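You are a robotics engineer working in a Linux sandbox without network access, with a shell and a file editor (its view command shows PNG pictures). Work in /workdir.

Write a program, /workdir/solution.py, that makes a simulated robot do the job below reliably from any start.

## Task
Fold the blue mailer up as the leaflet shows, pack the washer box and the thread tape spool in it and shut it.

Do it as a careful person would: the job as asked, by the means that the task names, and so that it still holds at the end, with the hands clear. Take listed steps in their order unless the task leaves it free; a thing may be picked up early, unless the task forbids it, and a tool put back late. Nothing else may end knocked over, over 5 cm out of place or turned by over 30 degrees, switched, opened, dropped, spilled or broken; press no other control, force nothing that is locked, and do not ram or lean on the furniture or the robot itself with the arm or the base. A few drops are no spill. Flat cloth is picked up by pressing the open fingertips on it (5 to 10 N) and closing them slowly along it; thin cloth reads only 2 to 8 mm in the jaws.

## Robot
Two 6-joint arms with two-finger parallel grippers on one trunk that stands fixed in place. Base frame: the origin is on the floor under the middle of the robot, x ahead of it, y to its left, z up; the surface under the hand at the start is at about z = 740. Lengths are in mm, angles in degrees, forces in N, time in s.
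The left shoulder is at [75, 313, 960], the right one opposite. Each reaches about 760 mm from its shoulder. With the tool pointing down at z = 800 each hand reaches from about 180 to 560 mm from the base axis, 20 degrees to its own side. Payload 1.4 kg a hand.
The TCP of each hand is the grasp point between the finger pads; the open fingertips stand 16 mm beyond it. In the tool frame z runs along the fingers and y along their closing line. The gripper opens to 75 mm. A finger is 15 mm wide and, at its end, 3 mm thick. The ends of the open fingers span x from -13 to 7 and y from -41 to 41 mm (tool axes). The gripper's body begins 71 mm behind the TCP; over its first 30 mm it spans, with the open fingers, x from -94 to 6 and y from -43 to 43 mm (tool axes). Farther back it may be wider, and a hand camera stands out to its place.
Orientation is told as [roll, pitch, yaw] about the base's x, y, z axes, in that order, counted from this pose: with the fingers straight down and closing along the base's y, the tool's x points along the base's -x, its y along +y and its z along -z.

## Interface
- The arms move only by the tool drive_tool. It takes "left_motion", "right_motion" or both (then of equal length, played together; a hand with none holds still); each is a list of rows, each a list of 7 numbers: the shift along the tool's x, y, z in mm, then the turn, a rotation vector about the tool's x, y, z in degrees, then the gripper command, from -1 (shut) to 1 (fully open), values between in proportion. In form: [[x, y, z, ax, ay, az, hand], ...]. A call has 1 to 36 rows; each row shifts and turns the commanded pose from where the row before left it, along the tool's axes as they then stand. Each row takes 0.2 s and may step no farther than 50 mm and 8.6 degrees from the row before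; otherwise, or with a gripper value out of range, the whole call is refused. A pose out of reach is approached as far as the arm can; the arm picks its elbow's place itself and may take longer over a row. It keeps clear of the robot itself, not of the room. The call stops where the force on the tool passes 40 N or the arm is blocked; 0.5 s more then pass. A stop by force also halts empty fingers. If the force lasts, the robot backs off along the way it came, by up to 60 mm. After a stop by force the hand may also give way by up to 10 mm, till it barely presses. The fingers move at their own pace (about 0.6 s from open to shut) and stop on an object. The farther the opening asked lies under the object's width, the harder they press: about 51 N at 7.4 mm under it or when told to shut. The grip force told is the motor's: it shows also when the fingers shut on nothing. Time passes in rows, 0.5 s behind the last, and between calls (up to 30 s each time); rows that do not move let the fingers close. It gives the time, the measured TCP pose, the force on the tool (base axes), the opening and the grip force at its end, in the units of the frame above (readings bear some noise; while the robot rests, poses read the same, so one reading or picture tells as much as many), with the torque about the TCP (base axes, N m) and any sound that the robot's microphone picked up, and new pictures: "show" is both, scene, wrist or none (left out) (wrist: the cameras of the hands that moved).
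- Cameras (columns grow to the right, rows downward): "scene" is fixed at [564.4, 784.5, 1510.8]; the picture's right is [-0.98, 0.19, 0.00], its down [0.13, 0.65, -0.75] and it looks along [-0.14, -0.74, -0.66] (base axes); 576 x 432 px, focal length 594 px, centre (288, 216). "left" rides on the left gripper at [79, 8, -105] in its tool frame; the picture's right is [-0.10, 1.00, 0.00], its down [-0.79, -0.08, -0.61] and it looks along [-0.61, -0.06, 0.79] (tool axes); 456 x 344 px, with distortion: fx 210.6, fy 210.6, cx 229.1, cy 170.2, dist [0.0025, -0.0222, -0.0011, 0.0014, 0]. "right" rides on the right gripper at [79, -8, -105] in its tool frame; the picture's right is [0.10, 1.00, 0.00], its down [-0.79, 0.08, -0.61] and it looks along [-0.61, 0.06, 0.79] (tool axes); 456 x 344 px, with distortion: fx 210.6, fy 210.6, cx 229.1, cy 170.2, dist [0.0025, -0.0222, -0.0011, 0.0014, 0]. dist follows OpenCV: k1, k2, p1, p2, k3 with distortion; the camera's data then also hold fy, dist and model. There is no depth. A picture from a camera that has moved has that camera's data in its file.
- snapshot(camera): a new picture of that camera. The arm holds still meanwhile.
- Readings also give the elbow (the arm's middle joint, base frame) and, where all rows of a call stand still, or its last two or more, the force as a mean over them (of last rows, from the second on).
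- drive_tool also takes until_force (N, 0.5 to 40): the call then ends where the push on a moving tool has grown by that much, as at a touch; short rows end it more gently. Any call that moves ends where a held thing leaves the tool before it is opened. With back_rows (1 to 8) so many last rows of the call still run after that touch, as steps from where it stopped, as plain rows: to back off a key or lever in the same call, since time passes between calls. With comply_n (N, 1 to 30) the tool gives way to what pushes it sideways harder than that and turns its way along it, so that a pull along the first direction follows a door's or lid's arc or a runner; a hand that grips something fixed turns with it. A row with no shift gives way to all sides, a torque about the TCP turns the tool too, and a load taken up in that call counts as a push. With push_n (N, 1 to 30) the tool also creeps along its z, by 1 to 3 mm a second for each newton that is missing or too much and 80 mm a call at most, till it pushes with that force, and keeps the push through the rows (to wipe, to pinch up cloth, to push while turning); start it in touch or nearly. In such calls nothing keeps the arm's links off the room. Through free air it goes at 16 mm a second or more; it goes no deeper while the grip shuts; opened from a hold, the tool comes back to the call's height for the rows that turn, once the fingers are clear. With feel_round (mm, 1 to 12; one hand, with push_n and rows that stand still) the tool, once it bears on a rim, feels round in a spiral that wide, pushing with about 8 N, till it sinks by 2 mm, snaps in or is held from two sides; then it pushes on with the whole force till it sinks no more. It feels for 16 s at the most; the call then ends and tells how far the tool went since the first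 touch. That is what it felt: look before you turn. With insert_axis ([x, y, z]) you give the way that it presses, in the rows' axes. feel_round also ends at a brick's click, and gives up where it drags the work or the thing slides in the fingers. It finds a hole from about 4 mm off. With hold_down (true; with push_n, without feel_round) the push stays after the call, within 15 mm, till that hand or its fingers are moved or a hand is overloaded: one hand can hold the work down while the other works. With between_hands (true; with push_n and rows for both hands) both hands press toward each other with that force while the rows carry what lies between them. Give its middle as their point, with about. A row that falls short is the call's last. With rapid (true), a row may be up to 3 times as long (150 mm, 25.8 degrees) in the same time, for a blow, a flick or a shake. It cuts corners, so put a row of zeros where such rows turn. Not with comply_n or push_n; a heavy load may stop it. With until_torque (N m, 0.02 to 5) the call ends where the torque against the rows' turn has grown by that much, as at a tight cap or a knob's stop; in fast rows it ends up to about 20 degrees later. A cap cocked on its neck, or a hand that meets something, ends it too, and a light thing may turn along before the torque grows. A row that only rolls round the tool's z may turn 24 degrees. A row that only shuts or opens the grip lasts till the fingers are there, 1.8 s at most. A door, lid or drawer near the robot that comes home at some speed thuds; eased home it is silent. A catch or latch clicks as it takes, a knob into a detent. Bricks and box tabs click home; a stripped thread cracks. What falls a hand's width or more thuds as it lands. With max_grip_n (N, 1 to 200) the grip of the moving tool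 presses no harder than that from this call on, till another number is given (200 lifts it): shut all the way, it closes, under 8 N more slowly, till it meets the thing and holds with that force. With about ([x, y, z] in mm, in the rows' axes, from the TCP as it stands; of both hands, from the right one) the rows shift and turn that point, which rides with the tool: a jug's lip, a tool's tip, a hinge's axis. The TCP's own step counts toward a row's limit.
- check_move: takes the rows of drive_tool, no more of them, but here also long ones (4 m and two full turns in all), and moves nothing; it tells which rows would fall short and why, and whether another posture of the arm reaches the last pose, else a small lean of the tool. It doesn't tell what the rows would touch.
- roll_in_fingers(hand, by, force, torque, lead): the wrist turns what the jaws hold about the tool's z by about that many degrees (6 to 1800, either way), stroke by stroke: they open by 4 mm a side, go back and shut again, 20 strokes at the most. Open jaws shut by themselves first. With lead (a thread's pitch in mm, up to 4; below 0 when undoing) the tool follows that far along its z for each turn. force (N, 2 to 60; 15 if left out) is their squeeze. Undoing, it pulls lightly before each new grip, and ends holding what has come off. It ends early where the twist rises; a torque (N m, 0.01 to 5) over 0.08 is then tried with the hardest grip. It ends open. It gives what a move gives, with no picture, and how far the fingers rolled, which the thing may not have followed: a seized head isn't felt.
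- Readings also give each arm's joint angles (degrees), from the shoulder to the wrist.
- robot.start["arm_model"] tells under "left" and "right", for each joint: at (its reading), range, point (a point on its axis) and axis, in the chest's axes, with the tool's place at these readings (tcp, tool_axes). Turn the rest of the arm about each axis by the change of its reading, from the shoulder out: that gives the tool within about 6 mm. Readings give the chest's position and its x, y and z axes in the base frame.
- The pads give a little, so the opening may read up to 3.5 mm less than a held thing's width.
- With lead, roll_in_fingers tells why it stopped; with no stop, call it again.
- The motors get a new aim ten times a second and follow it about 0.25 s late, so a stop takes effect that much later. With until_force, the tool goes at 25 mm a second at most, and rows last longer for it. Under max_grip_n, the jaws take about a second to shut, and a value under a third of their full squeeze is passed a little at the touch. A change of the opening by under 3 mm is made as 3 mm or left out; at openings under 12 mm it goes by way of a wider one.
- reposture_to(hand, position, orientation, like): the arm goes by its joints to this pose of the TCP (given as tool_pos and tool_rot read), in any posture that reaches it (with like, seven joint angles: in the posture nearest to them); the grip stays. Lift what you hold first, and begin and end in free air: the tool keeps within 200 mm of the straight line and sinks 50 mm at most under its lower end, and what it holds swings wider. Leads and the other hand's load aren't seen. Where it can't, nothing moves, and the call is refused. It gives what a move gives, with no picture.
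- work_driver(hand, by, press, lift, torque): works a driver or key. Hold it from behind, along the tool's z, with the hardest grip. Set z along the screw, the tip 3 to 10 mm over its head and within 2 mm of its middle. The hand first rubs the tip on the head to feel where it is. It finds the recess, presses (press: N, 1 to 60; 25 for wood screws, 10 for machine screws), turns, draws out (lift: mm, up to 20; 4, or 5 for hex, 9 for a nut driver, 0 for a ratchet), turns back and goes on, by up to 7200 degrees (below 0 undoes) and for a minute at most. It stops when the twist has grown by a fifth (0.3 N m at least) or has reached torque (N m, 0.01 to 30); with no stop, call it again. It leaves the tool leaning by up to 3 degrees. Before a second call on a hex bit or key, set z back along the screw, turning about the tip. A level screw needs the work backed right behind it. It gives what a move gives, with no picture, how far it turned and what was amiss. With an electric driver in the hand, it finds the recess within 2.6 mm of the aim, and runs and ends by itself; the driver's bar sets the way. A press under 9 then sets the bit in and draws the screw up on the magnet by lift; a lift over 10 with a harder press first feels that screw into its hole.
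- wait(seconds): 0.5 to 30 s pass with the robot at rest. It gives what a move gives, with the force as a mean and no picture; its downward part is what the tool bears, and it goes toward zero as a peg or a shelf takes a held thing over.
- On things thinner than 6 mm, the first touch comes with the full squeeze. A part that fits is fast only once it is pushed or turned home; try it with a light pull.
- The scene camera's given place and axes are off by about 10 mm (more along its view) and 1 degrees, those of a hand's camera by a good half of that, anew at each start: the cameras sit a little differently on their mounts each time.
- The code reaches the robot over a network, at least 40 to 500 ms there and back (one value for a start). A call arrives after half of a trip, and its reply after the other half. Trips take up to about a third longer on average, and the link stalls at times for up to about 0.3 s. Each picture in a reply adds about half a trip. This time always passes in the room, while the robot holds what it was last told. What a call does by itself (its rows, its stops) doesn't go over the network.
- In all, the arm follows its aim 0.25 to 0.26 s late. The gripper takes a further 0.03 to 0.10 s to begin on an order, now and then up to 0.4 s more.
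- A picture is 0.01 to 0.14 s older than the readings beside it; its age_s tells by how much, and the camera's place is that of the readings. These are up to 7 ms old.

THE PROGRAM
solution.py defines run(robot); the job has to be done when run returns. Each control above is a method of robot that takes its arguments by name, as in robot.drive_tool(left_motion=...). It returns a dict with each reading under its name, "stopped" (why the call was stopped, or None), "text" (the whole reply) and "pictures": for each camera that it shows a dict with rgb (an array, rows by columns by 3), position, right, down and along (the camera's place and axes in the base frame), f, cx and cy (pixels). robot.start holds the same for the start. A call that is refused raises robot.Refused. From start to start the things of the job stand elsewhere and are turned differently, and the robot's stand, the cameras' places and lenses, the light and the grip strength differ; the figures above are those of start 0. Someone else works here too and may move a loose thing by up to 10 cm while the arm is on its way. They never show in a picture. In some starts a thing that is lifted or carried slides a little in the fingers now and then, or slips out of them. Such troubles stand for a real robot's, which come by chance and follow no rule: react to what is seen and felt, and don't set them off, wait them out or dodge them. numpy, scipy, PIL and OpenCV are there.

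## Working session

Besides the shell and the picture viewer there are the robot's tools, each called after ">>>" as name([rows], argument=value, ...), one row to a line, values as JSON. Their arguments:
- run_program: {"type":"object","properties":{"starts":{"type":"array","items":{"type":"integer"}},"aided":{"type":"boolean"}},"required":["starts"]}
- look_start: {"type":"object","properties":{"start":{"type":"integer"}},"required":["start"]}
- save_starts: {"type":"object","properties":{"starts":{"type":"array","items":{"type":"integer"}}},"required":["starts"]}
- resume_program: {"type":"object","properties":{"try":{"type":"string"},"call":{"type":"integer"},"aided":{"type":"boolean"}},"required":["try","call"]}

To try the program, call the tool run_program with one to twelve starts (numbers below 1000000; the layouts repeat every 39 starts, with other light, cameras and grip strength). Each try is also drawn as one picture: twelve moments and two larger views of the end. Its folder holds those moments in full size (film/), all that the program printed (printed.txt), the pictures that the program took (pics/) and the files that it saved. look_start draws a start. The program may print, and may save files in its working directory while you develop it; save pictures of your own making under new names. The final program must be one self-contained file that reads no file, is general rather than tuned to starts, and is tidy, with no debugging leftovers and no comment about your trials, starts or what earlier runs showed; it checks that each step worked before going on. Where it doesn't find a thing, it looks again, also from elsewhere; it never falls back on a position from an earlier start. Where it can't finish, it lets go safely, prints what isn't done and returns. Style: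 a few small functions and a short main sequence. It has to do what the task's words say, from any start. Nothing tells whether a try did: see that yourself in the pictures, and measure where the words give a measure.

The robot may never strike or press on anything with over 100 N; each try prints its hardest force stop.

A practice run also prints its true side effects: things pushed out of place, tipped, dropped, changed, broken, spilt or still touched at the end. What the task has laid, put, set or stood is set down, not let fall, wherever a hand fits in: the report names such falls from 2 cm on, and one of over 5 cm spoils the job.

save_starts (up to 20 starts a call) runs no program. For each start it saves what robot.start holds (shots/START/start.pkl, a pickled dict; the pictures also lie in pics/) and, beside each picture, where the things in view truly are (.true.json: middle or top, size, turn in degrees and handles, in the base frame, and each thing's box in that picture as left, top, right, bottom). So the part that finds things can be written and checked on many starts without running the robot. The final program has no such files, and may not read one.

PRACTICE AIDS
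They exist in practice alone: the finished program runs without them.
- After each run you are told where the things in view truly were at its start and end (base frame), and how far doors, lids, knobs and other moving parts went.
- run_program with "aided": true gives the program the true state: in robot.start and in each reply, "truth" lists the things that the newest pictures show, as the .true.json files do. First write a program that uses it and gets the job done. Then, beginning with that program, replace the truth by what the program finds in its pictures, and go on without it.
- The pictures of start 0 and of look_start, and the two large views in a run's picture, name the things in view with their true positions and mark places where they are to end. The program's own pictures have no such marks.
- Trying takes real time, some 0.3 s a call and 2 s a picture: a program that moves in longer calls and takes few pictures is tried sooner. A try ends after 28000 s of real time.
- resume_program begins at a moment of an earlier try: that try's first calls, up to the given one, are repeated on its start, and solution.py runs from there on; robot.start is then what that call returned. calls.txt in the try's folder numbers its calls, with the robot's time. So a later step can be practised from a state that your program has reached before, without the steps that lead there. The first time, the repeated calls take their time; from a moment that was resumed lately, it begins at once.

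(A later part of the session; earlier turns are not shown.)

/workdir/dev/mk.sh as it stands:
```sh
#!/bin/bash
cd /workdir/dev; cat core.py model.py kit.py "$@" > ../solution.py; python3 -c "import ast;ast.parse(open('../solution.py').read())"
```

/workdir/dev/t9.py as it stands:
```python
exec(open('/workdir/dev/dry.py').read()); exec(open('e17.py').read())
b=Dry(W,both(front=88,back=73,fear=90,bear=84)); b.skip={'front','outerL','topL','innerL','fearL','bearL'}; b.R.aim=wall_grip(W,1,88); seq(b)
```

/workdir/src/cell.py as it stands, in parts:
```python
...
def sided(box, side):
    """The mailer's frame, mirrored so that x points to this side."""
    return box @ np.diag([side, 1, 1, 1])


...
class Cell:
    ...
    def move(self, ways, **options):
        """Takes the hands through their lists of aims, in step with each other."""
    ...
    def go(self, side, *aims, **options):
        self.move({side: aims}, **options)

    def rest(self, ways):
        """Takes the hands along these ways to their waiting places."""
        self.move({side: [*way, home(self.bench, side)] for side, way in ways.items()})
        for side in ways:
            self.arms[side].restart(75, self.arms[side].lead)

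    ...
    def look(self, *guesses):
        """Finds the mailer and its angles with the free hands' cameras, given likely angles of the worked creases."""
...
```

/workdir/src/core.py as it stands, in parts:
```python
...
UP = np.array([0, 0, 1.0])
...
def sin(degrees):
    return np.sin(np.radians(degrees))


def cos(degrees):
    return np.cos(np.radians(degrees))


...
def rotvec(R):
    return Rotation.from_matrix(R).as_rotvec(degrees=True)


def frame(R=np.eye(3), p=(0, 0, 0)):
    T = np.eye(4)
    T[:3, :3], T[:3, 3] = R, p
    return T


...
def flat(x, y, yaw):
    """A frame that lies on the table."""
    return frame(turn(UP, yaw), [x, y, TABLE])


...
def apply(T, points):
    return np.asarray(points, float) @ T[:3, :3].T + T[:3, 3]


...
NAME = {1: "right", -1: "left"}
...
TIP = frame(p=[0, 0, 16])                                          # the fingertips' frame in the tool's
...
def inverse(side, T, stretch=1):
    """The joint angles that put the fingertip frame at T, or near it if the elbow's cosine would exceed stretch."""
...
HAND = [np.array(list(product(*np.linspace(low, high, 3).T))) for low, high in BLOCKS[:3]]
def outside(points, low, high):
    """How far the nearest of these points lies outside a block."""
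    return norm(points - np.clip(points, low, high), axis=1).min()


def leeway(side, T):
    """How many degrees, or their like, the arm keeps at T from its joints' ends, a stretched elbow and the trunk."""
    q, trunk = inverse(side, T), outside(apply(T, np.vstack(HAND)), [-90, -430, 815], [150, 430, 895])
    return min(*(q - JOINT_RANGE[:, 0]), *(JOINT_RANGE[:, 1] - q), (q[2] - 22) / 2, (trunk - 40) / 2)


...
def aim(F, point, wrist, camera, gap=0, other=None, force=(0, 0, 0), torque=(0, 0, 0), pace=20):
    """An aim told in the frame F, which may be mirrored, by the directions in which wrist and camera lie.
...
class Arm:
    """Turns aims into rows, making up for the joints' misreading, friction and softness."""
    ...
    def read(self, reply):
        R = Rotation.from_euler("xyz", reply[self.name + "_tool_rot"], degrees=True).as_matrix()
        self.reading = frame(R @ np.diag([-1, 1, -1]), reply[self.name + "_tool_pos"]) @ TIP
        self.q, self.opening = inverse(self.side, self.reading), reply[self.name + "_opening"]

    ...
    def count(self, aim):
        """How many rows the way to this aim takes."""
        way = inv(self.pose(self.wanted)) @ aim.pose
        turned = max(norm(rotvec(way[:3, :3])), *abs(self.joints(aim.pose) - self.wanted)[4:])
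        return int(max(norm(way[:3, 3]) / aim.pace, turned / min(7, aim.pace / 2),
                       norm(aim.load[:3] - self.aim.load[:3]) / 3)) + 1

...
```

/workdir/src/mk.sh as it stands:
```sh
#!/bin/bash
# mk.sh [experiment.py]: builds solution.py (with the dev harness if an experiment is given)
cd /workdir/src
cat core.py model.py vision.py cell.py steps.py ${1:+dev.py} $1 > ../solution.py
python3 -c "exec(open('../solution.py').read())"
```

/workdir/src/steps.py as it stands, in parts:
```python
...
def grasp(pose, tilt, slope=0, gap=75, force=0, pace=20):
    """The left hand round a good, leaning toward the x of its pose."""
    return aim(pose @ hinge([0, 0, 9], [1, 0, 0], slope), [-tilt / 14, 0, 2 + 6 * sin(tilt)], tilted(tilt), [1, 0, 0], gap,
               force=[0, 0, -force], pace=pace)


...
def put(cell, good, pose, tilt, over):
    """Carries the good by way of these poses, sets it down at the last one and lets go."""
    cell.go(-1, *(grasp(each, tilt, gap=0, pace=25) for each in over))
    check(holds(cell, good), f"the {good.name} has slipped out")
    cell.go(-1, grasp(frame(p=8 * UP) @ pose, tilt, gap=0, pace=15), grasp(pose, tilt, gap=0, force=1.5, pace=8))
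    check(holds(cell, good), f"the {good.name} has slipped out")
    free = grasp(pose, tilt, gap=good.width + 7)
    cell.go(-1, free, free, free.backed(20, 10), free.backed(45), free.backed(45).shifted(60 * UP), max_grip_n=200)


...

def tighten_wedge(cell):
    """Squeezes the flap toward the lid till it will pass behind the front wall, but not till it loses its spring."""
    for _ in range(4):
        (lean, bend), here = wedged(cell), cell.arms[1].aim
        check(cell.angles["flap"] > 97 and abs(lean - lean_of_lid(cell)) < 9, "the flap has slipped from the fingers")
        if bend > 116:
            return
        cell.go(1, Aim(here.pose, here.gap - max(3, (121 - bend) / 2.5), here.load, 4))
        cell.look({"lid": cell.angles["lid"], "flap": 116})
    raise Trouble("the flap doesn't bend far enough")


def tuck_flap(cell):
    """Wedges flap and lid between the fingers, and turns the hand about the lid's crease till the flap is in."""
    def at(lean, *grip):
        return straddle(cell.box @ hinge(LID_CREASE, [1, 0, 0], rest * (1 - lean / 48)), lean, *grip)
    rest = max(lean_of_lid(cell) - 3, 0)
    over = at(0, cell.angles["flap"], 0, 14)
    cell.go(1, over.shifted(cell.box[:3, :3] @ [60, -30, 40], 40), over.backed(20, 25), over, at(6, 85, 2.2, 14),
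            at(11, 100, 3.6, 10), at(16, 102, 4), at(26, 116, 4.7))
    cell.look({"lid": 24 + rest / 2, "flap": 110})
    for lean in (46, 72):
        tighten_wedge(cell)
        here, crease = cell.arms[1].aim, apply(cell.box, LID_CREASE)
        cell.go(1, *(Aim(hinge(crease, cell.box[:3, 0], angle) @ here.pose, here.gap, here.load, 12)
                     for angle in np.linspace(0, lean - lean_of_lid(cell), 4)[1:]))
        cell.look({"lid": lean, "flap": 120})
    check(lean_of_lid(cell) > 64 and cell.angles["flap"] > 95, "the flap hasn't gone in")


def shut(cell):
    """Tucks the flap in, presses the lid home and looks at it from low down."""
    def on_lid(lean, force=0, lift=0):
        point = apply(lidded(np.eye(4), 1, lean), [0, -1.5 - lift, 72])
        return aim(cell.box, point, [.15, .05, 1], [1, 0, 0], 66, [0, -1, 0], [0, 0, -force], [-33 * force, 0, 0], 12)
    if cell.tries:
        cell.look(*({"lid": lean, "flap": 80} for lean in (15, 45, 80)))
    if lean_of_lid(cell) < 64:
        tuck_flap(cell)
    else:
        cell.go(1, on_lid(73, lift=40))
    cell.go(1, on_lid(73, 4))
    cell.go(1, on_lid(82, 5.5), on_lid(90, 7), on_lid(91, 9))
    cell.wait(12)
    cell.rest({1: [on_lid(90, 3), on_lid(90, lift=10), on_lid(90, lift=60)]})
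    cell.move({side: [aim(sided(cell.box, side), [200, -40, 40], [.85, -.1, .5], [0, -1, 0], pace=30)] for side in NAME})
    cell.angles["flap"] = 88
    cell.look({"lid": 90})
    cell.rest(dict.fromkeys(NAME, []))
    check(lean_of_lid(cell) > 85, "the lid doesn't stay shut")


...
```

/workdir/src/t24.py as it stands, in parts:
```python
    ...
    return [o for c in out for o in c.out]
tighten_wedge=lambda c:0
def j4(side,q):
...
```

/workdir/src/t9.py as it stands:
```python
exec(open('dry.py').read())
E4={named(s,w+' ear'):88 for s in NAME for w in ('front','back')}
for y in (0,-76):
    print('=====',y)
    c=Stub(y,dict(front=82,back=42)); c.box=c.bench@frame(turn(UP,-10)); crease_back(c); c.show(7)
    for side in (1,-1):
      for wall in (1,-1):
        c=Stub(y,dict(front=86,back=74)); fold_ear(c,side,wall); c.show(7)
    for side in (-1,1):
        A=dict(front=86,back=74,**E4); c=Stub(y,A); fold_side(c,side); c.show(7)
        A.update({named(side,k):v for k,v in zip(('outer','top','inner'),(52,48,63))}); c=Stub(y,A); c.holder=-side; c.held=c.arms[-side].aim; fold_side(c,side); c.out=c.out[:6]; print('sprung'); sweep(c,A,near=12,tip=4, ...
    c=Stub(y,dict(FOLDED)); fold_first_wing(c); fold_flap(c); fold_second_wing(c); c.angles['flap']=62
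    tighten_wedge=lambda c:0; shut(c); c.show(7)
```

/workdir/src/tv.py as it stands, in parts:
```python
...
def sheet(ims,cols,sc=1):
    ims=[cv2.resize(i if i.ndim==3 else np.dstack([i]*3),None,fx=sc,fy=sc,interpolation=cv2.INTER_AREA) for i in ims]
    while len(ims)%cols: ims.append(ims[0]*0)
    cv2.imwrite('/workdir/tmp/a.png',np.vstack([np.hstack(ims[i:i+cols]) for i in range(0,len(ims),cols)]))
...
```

View /workdir/tmp/a.png

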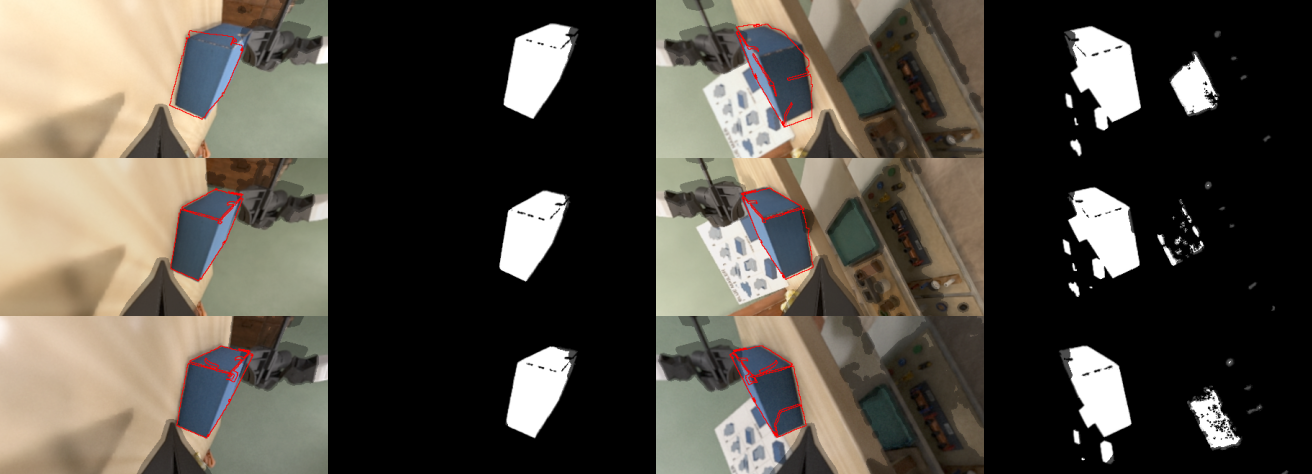

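```bash
cd /workdir/src; python3 - <<'E'
def sub(f,a,b):
    s=open(f).read(); assert s.count(a)==1,(f,a,s.count(a)); open(f,'w').write(s.replace(a,b))
sub('steps.py','''    cell.rest({1: [on_lid(90, 3), on_lid(90, lift=10), on_lid(90, lift=60)]})
    cell.move({side: [aim(sided(cell.box, side), [200, -40, 40], [.85, -.1, .5], [0, -1, 0], pace=30)] for side in NAME})
    cell.angles["flap"] = 88
    cell.look({"lid": 90})
    cell.rest(dict.fromkeys(NAME, []))
''','''    cell.rest({1: [on_lid(90, 3), on_lid(90, lift=10), on_lid(90, lift=60)]})
    cell.go(1, aim(cell.box, [200, -40, 40], [.85, -.1, .5], [0, -1, 0], pace=30))
    cell.angles["flap"] = 88
    cell.look({"lid": 90})
    cell.rest({1: []})
''')
sub('steps.py','def tighten_wedge(cell):','def tighten_wedge(cell, least):')
sub('steps.py','if bend > 116:','if bend > least:')
sub('steps.py','(121 - bend) / 2.5','(least + 5 - bend) / 2.5')
sub('steps.py','''    for lean in (46, 72):
        tighten_wedge(cell)''','''    for lean, least in ((46, 116), (72, 113)):
        tighten_wedge(cell, least)''')
E
sed -i 's/tighten_wedge=lambda c:0/tighten_wedge=lambda *c:0/' t9.py t24.py
cat > t30.py <<'E'
exec(open('tv.py').read())
p=flat(637,217,np.degrees(np.arctan2(300-217,60-637)))
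for t in (18,32,42): print(t,inverse(-1,grasp(p,t).pose).round(),leeway(-1,grasp(p,t).pose))
ims=[]
for s in (28,30,31,32,33,34,35,37,38):
    im=cv2.imread('/workdir/shots/%d/pics/000_scene.png'%s); cv2.putText(im,str(s),(5,30),0,1,(0,0,255),2); ims.append(im)
sheet(ims,3,.7)
E
python3 t30.py
```

```text
18 [ 8. 86. 14. 63. 90. -0.] -4.11960744410438
32 [ 8. 62. 64. 22. 90. -0.] 21.001702419184134
42 [ 8. 56. 82. -0. 90. -0.] 30.04932463821018
```

View /workdir/tmp/a.png

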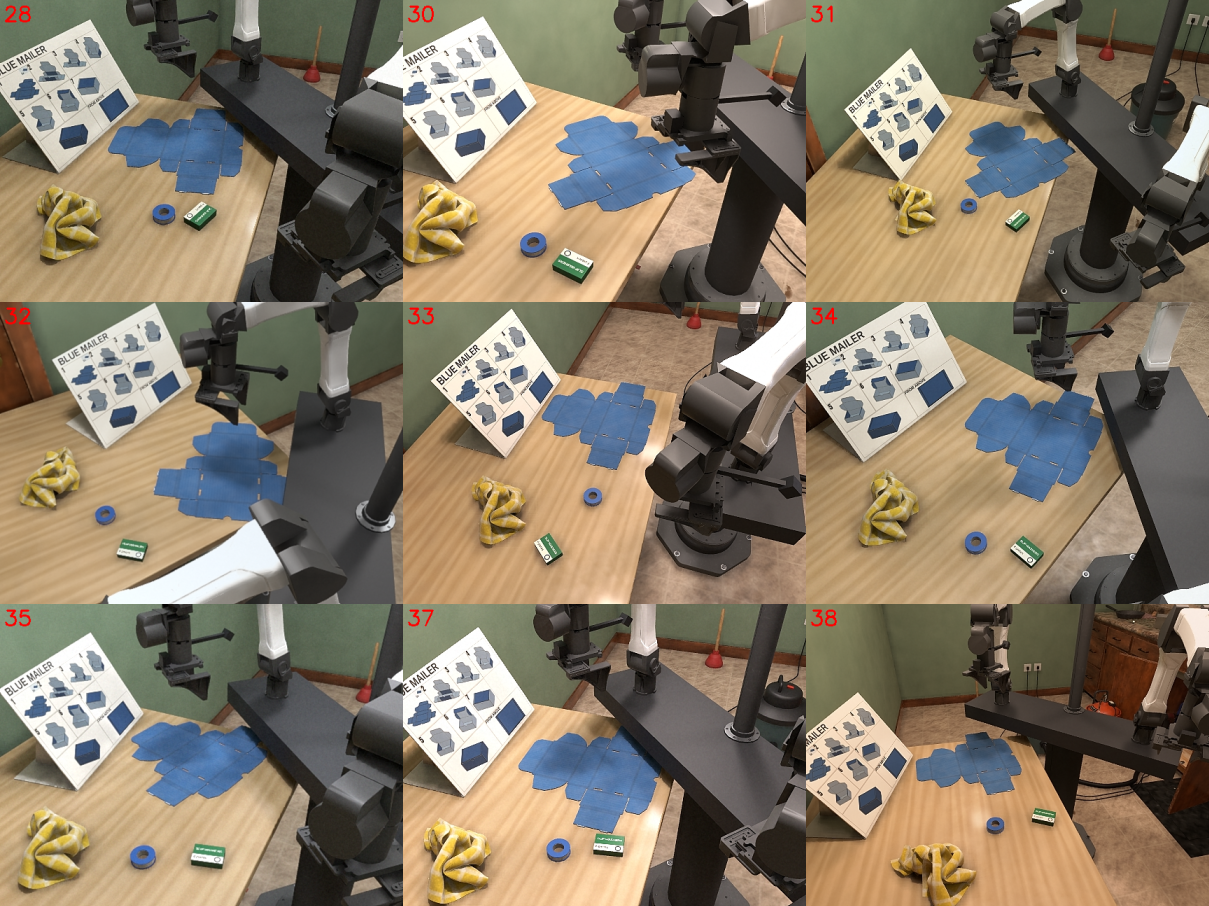

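```bash
cd /workdir/src; python3 - <<'E'
def sub(f,a,b):
    s=open(f).read(); assert s.count(a)==1,(f,a,s.count(a)); open(f,'w').write(s.replace(a,b))
sub('steps.py','grasp(frame(p=8 * UP) @ pose, tilt, gap=0, pace=15), grasp(pose, tilt, gap=0, force=1.5, pace=8))','grasp(frame(p=12 * UP) @ pose, tilt, gap=0, pace=12), grasp(pose, tilt, gap=0, force=1.5, pace=4))')
E
cat > x3.py <<'E'
def run(robot):
    arm=Arm(-1,robot.start)
    def ok(T):
        rows=[]; cur=arm.command
        for P in (frame(p=[120,0,150])@T,frame(p=[80,0,0])@T,T):
            s=TIP@inv(cur)@P@inv(TIP); rows.append([*s[:3,3],*rotvec(s[:3,:3]),.92]); cur=P
        t=robot.check_move(left_motion=np.array(rows).tolist())['text']
        return 'short' not in t, t
    for y,yaw,cam in ((150,-90,-1),(150,-90,1),(150,-105,-1),(150,-75,-1)):
      for slope in (60,66,72,78):
        lo,hi=150,320
        pose=lambda x:aim(flat(x,y,yaw),[0,0,-15],[0,-cos(slope),sin(slope)],[cam,0,0],72,UP).pose
        for _ in range(6):
            m=(lo+hi)/2; good,t=ok(pose(m))
            if good: hi=m
            else: lo=m; last=t
        T=pose(hi); print(y,yaw,cam,slope,'min tip x %.0f'%hi,'my trunk %.0f'%outside(apply(T, np.vstack(HAND)), [-90, -430, 815], [150, 430, 895]),inverse(-1,T).round())
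    print(last[:400])
E
./mk.sh x3.py
```

```text
(no output)
```

>>> run_program(starts=[33])

```text
start 33: the program ran to its end; ended at 23 s after 96 calls; force stops 0; side effects: none; picture: runs/066_start33/film.png
truly, at the start (base frame, mm): blue mailer middle [437.0, 83.0, 741.0], turned -90.0 degrees; washer box middle [489.0, 586.0, 749.0], turned 142.0 degrees; blue mailer inside top [441.0, 83.0, 743.0], turned -90.0 degrees; thread tape spool middle [429.0, 409.0, 748.0], turned 73.0 degrees; blue mailer right inner wall middle [436.0, -98.0, 741.0], turned to 0.0 degrees (shut 90.0, open 0.0); blue mailer right wall top middle [436.0, -67.0, 741.0], turned to 0.0 degrees (shut 90.0, open 0.0); blue mailer right front ear middle [355.0, -25.0, 741.0], turned to -0.0 degrees (shut 90.0, open 0.0); blue mailer right outer wall middle [436.0, -34.0, 741.0], turned to -0.0 degrees (shut 90.0, open 0.0); blue mailer right back ear middle [518.0, -26.0, 741.0], turned to 0.0 degrees (shut 90.0, open 0.0)
truly, at the end (base frame, mm): blue mailer middle [437.0, 83.0, 741.0], turned -90.0 degrees; washer box middle [489.0, 586.0, 749.0], turned 142.0 degrees; blue mailer inside top [441.0, 83.0, 743.0], turned -90.0 degrees; thread tape spool middle [429.0, 409.0, 748.0], turned 73.0 degrees; blue mailer right inner wall middle [436.0, -98.0, 741.0], turned to 0.0 degrees (shut 90.0, open 0.0); blue mailer right wall top middle [436.0, -67.0, 741.0], turned to 0.0 degrees (shut 90.0, open 0.0); blue mailer right front ear middle [355.0, -25.0, 741.0], turned to -0.0 degrees (shut 90.0, open 0.0); blue mailer right outer wall middle [436.0, -34.0, 741.0], turned to -0.0 degrees (shut 90.0, open 0.0); blue mailer right back ear middle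 [518.0, -26.0, 741.0], turned to 0.0 degrees (shut 90.0, open 0.0)
truly, parts that move: blue mailer right inner wall turns from 90 (shut) to 0 (open) degrees: 0 at the start, 0 to 0 on the way, 0 at the end; blue mailer right wall top turns from 90 (shut) to 0 (open) degrees: 0 at the start, 0 to 0 on the way, 0 at the end; blue mailer right front ear turns from 90 (shut) to 0 (open) degrees: -0 at the start, -0 to -0 on the way, -0 at the end; blue mailer right outer wall turns from 90 (shut) to 0 (open) degrees: -0 at the start, -0 to -0 on the way, -0 at the end; blue mailer right back ear turns from 90 (shut) to 0 (open) degrees: 0 at the start, 0 to 0 on the way, 0 at the end
150 -90 -1 60 min tip x 230 my trunk 0 [ 61.  20. 152.  -9. 116. -33.]
150 -90 -1 66 min tip x 222 my trunk 5 [ 58.  20. 150.  -3. 110. -34.]
150 -90 -1 72 min tip x 216 my trunk 17 [ 55.  20. 147.   2. 105. -36.]
150 -90 -1 78 min tip x 208 my trunk 27 [ 53.  21. 145.   7. 100. -38.]
150 -90 1 60 min tip x 285 my trunk 46 [ 33.  18. 161. -25. 106. 119.]
150 -90 1 66 min tip x 275 my trunk 58 [ 31.  16. 158. -15. 102. 119.]
150 -90 1 72 min tip x 264 my trunk 65 [ 30.  16. 155.  -7.  99. 119.]
150 -90 1 78 min tip x 251 my trunk 70 [ 29.  17. 152.   1.  96. 119.]
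150 -105 -1 60 min tip x 240 my trunk 0 [ 58.  19. 158. -19. 110. -51.]
150 -105 -1 66 min tip x 243 my trunk 8 [ 54.  19. 153. -11. 105. -53.]
150 -105 -1 72 min tip x 238 my trunk 20 [ 52.  20. 148.  -3. 101. -54.]
150 -105 -1 78 min tip x 230 my trunk 25 [ 51.  21. 144.   5.  97. -55.]
150 -75 -1 60 min tip x 222 my trunk 0 [ 61.  23. 146.   3. 119. -16.]
150 -75 -1 66 min tip x 208 my trunk 0 [ 59.  21. 146.   6. 113. -17.]
150 -75 -1 72 min tip x 208 my trunk 6 [ 55.  21. 145.   8. 107. -21.]
150 -75 -1 78 min tip x 206 my trunk 18 [ 51.  22. 143.  10. 101. -24.]
left hand would fall short: row 3 (row 3: the arm would meet the robot's body; short by 4.0 mm and 0.0 degrees; no clear posture reaches the last pose from here; it does with the tool turned by [-4.0, 14.0, 0.0] degrees about the base axes)
```

```bash
cd /workdir; ls; wc -l src/*.py; cat src/mk.sh
```

```text
dev
pics
runs
shots
solution.py
src
start0
tmp
   131 src/cell.py
   235 src/core.py
   120 src/dev.py
    60 src/dry.py
     7 src/lk.py
    77 src/model.py
    31 src/rows.py
   786 src/steps.py
    12 src/t1.py
     7 src/t10.py
     3 src/t11.py
     8 src/t12.py
    25 src/t13.py
    15 src/t14.py
    17 src/t15.py
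    11 src/t16.py
    15 src/t17.py
     9 src/t18.py
    17 src/t19.py
     8 src/t2.py
    10 src/t20.py
    16 src/t21.py
     5 src/t22.py
    12 src/t23.py
    24 src/t24.py
     6 src/t25.py
     9 src/t26.py
     9 src/t27.py
    10 src/t28.py
     7 src/t29.py
    47 src/t3.py
     7 src/t30.py
    13 src/t4.py
     9 src/t5.py
    14 src/t6.py
    13 src/t7.py
     8 src/t8.py
    13 src/t9.py
    27 src/tv.py
   351 src/vision.py
     4 src/x1.py
    18 src/x2.py
    18 src/x3.py
  2244 total
#!/bin/bash
# mk.sh [experiment.py]: builds solution.py (with the dev harness if an experiment is given)
cd /workdir/src
cat core.py model.py vision.py cell.py steps.py ${1:+dev.py} $1 > ../solution.py
python3 -c "exec(open('../solution.py').read())"
```

```bash
cd /workdir/src; cat core.py model.py
```

```text
import re
from contextlib import suppress
from copy import copy
from functools import cached_property
from itertools import product

import cv2
import numpy as np
from numpy.linalg import inv, norm
from scipy.spatial.transform import Rotation

TABLE = 740.0
UP = np.array([0, 0, 1.0])


# ---------------------------------------------------------------- geometry

def sin(degrees):
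    return np.sin(np.radians(degrees))


def cos(degrees):
    return np.cos(np.radians(degrees))


def unit(v):
    return np.asarray(v, float) / norm(v)


def turn(axis, degrees):
    return cv2.Rodrigues(np.radians(degrees) * np.asarray(axis, float))[0]


def rotvec(R):
    return Rotation.from_matrix(R).as_rotvec(degrees=True)


def frame(R=np.eye(3), p=(0, 0, 0)):
    T = np.eye(4)
    T[:3, :3], T[:3, 3] = R, p
    return T


def twist(v):
    """The frame shifted by v[:3] (mm) and turned by the rotation vector v[3:] (degrees)."""
    return frame(turn(v[3:], 1), v[:3])


def hinge(point, axis, degrees):
    """The turn about an axis through this point."""
    R = turn(axis, degrees)
    return frame(R, point - R @ point)


def flat(x, y, yaw):
    """A frame that lies on the table."""
    return frame(turn(UP, yaw), [x, y, TABLE])


def place(T):
    """x, y and yaw of a frame."""
    return np.array([T[0, 3], T[1, 3], np.degrees(np.arctan2(T[1, 0], T[0, 0]))])


def apply(T, points):
    return np.asarray(points, float) @ T[:3, :3].T + T[:3, 3]


def tilted(angle):
    """The direction that leans from the vertical toward x by this angle."""
    return np.array([sin(angle), 0, cos(angle)])


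def pointing(z, x):
    """The orientation with the fingers along z and the camera's side toward x."""
    z = unit(z)
    x = unit(x - z * np.dot(x, z))
    return np.c_[x, np.cross(z, x), z]


# ---------------------------------------------------------------- arms
# A side, of the robot or of the mailer, is 1 (right) or -1 (left).

NAME = {1: "right", -1: "left"}
JOINT_RANGE = np.array([[-148, 173], [-88, 118], [2, 175], [-88, 88], [2, 178], [-118, 118]], float)
JOINT_STIFFNESS = np.radians([80, 80, 80, 10, 10, 10]) * 1000      # N mm per degree
JOINT_LAG = np.array([.2, .65, .6, .3, .3, .35])                   # degrees that friction holds a joint back
TIP = frame(p=[0, 0, 16])                                          # the fingertips' frame in the tool's


def shoulder(side):
    return np.array([60, -300 * side, 960.])


def forward(side, q):
    """The fingertip frame at the joint angles q, and its Jacobian (mm and radians per radian)."""
    chain = (([0, 0, side], q[0], [20, 0, 0]), ([0, 1, 0], q[1], [0, 0, 264]),
             ([0, 1, 0], q[2] - 90, [245, 0, 60]), ([0, 1, 0], q[3], [74, 0, 0]),
             ([0, 0, -side], q[4] - 90, [0, 0, 0]), ([side, 0, 0], q[5], [182.3, 0, -44]))
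    R, p, axes, points = np.eye(3), shoulder(side), [], []
    for axis, angle, link in chain:
        axes.append(R @ axis)
        points.append(p)
        R = R @ turn(axis, angle)
        p = p + R @ link
    return frame(R @ [[0, 0, 1], [0, 1, 0], [-1, 0, 0]], p), np.c_[np.cross(axes, p - np.array(points)), axes].T


def inverse(side, T, stretch=1):
    """The joint angles that put the fingertip frame at T, or near it if the elbow's cosine would exceed stretch."""
    w, fore = apply(T, [-44, 0, -182.3]) - shoulder(side), np.hypot(245, 60)
    heading = np.degrees(np.arctan2(w[1], w[0]))
    R = turn(UP, -heading) @ T[:3, :3]
    pitch = 90 - np.degrees(np.arctan2(R[0, 2], -R[2, 2]))
    swing = np.degrees(np.arcsin(R[1, 2]))
    R = (turn([0, 1, 0], pitch) @ turn(UP, swing)).T @ R
    r, z = np.hypot(w[0], w[1]) - 20 - 74 * cos(pitch), w[2] + 74 * sin(pitch)
    bend = np.arccos(np.clip((r * r + z * z - 264 ** 2 - fore ** 2) / (2 * 264 * fore), -1, stretch))
    lean = np.degrees(np.arctan2(r, z) - np.arctan2(fore * np.sin(bend), 264 + fore * np.cos(bend)))
    elbow = np.degrees(bend + np.arctan2(60, 245))
    return np.array([side * heading, lean, elbow, pitch - lean - elbow + 90, 90 - side * swing,
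                     side * np.degrees(np.arctan2(R[2, 1], R[1, 1]))])


FINGER = np.array([[0, 2, 8, 16, 26, 36, 46, 56, 87],              # from the tip: distance, thickness, width
                   [3, 3.4, 4.5, 5.9, 7.6, 11.6, 15.8, 20, 27], [10, 12, 18, 26, 35, 43, 52, 60, 78]]).T


def finger_parts(gap):
    """The fingers as convex sets of points in the fingertip frame."""
    sections = np.array([[[6, gap / 2, -d], [6, gap / 2 + thick, -d], [6 - wide, gap / 2 + d / 22, -d]]
                         for d, thick, wide in FINGER])
    return [sections[i:i + 2].reshape(-1, 3) * [1, s, 1] for i in range(len(FINGER) - 1) for s in (1, -1)]


BLOCKS = np.array([[[-94, -43, -117], [6, 43, -87]], [[-76, -30, -240], [-12, 30, -117]],      # palm, wrist, camera,
                   [[60, -18, -146], [100, 18, -110]], [[-20, -44, -16], [6, 44, 0]],          # open fingers
                   [[-45, -53, -46], [6, 53, -16]], [[-72, -60, -87], [6, 60, -46]]])
HAND = [np.array(list(product(*np.linspace(low, high, 3).T))) for low, high in BLOCKS[:3]]


def outside(points, low, high):
    """How far the nearest of these points lies outside a block."""
    return norm(points - np.clip(points, low, high), axis=1).min()


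def leeway(side, T):
    """How many degrees, or their like, the arm keeps at T from its joints' ends, a stretched elbow and the trunk."""
    q, trunk = inverse(side, T), outside(apply(T, np.vstack(HAND)), [-90, -430, 815], [150, 430, 895])
    return min(*(q - JOINT_RANGE[:, 0]), *(JOINT_RANGE[:, 1] - q), (q[2] - 22) / 2, (trunk - 40) / 2)


def clearance(T, points):
    """How far the open hand at T keeps from these points."""
    return min(outside(apply(inv(T), points), *block) for block in BLOCKS)


def camera_frame(picture):
    return frame(np.c_[picture["right"], picture["down"], picture["along"]], picture["position"])


class Aim:
    """Where the fingertips are to be, how far open, and the force and torque (N mm) that they are to exert."""

    def __init__(self, pose, gap, load=np.zeros(6), pace=30):
        self.pose, self.gap, self.load, self.pace = pose, gap, load, pace

    def shifted(self, by, pace=35):
        return Aim(frame(p=by) @ self.pose, self.gap, pace=pace)

    def backed(self, distance, pace=35):
        return self.shifted(-distance * self.pose[:3, 2], pace)

    def opened(self, gap):
        return Aim(self.pose, gap, pace=self.pace)


def aim(F, point, wrist, camera, gap=0, other=None, force=(0, 0, 0), torque=(0, 0, 0), pace=20):
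    """An aim told in the frame F, which may be mirrored, by the directions in which wrist and camera lie.
    The point is between the fingertips or, given the direction of the other finger, at one of them."""
    A = F[:3, :3]
    R, point = pointing(-A @ wrist, A @ camera), apply(F, point)
    if other is not None:
        point = point + R[:, 1] * np.sign(R[:, 1] @ A @ other) * gap / 2
    return Aim(frame(R, point), gap, np.r_[A @ force, np.linalg.det(A) * A @ torque], pace)


class Arm:
    """Turns aims into rows, making up for the joints' misreading, friction and softness."""

    def __init__(self, side, reply):
        self.side, self.name, self.errors, self.lead, self.cast = side, NAME[side], np.zeros(15), np.zeros(6), .31
        self.read(reply)
        self.restart(min(self.opening, 75))
        self.mount = self.told_mount = inv(self.reading) @ camera_frame(reply["pictures"][self.name])

    def read(self, reply):
        R = Rotation.from_euler("xyz", reply[self.name + "_tool_rot"], degrees=True).as_matrix()
        self.reading = frame(R @ np.diag([-1, 1, -1]), reply[self.name + "_tool_pos"]) @ TIP
        self.q, self.opening = inverse(self.side, self.reading), reply[self.name + "_opening"]

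    def restart(self, gap, lead=0):
        """Goes on from where the arm is, which is commanded to be so far ahead."""
        self.command, self.wanted, self.aim = forward(self.side, self.q + lead)[0], self.q, Aim(self.pose(), gap)

    def stand(self):
        """How the whole arm truly stands off its place."""
        return frame(p=shoulder(self.side)) @ twist(self.errors[6:12]) @ frame(p=-shoulder(self.side))

    def pose(self, q=None):
        return self.stand() @ forward(self.side, (self.q if q is None else q) + self.errors[:6])[0]

    def joints(self, pose):
        q = inverse(self.side, inv(self.stand()) @ pose, cos(10)) - self.errors[:6]
        return np.clip(q, *(JOINT_RANGE + [1, -1]).T)

    def count(self, aim):
        """How many rows the way to this aim takes."""
        way = inv(self.pose(self.wanted)) @ aim.pose
        turned = max(norm(rotvec(way[:3, :3])), *abs(self.joints(aim.pose) - self.wanted)[4:])
        return int(max(norm(way[:3, 3]) / aim.pace, turned / min(7, aim.pace / 2),
                       norm(aim.load[:3] - self.aim.load[:3]) / 3)) + 1

    def rows(self, aim, count):
        rows, ends = [], (np.r_[self.wanted, self.aim.load, self.aim.gap], np.r_[self.joints(aim.pose), aim.load, aim.gap])
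        for q, load, gap in (np.split(v, [6, 12]) for v in np.linspace(*ends, count + 1)[1:]):
            self.lead = np.clip(self.lead + 4 * (q - self.wanted), -JOINT_LAG, JOINT_LAG)
            strain = forward(self.side, q)[1].T @ load / JOINT_STIFFNESS
            step = TIP @ inv(self.command) @ forward(self.side, q + self.lead + strain)[0] @ inv(TIP)
            step = np.r_[step[:3, 3], rotvec(step[:3, :3])]
            step /= max(1, norm(step[:3]) / 49, norm(step[3:]) / 8.5)
            self.command, self.wanted = self.command @ inv(TIP) @ twist(step) @ TIP, q
            rows.append(np.r_[step, np.clip(gap / 37.5 - 1, -1, 1)].tolist())
        self.aim = aim
        return rows


# ---------------------------------------------------------------- the mailer
# Its frame lies under the middle of the floor panel, with x to the right and y toward the lid.
# A wall is 1 (back) or -1 (front).

THICK = 3.0
WALL = {1: "back", -1: "front"}


def mirrored(points):
    return [(-x, y) for x, y in points[::-1]]


def build_panels():
    """name -> (parent, point on the crease, crease axis, outline), in the flat blank's frame."""
    across = {
        "floor": (None, 0, [(88.2, -53.9), (88.2, 53.9)]),
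        "front": ("floor", -53.9, [(0.1, -100.9), (5.5, -102.4), (9.5, -106.4), (11, -111.9), (85, -111.9),
                                   (85, -53.9)]),
        "back": ("floor", 53.9, [(85, 53.9), (85, 111.9)]),
        "lid": ("back", 111.9, [(77, 111.9), (77, 216.6)]),
        "flap": ("lid", 216.6, [(73, 216.6), (73, 244), (71, 254), (65.4, 262.4), (57, 268), (47, 270)]),
    }
    ear = [(85, 57.5), (131, 57.5), (134.6, 61), (134.6, 94), (110, 108), (85, 110)]
    sides = {
        "outer": ("floor", 88.2, [(88.2, -54.5), (146.2, -54.5), (146.2, 54.5), (88.2, 54.5)]),
        "top": ("outer", 146.2, [(146.2, -51), (153.2, -51), (153.2, 51), (146.2, 51)]),
        "inner": ("top", 153.2, [(153.2, -51), (208, -48), (208, 48), (153.2, 51)]),
        "front ear": ("front", 85, [(x, -y) for x, y in ear[::-1]]),
        "back ear": ("back", 85, ear),
        "wing": ("lid", 77, [(77, 114), (87, 117), (97, 123), (108, 133), (118, 146), (126, 160), (126, 193),
                             (77, 210)]),
    }
    panels = {name: (parent, (0, y), (np.sign(y), 0), half + mirrored(half))
              for name, (parent, y, half) in across.items()}
    for side in NAME:
        for name, (parent, x, outline) in sides.items():
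            panels[named(side, name)] = (named(side, parent) if parent in sides else parent, (side * x, 0),
                                         (0, -side), outline if side > 0 else mirrored(outline))
    return panels


def named(side, part):
    return f"{NAME[side]} {part}"


def panel_at(points):
    """Which panel, counted from 1, lies at these points of the flat blank."""
    i = np.clip(np.nan_to_num(points[..., :2]) * 2 + 600, 0, 1199).round().astype(int)
    return LAYOUT[i[..., 1], i[..., 0]]


def build_rims():
    """The panels' outlines in short pieces: each piece's panel, its two ends and its outward normal."""
    layout, pieces = np.zeros((1200, 1200), np.uint8), []
    for index, (*_, outline) in enumerate(PANELS.values()):
        corners = np.c_[outline, np.zeros(len(outline))]
        cv2.fillPoly(layout, [np.int32(corners[:, :2] * 2 + 600.5)], index + 1)
        for a, b in zip(corners, np.roll(corners, -1, 0)):
            line = np.linspace(a, b, int(norm(b - a) / 9) + 2)
            pieces += [(index, p, q, np.cross(unit(b - a), UP)) for p, q in zip(line, line[1:])]
    return layout, *map(np.array, zip(*pieces))


PANELS = build_panels()
LAYOUT, RIM_PANEL, RIM_START, RIM_END, RIM_NORMAL = build_rims()
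RIM_CORNERS = np.stack([RIM_START, RIM_END, RIM_END + THICK * UP, RIM_START + THICK * UP], 1)
RIM_IS_CUT = panel_at((RIM_START + RIM_END) / 2 + RIM_NORMAL) == 0


def panel_frames(angles):
    """Where each panel's flat coordinates lie in the mailer's frame, at these crease angles."""
    frames = {None: np.eye(4)}
    for name, (parent, point, axis, _) in PANELS.items():
        frames[name] = frames[parent] @ hinge([*point, THICK / 2], [*axis, 0], angles.get(name, 0))
    return np.array([frames[name] for name in PANELS])
```

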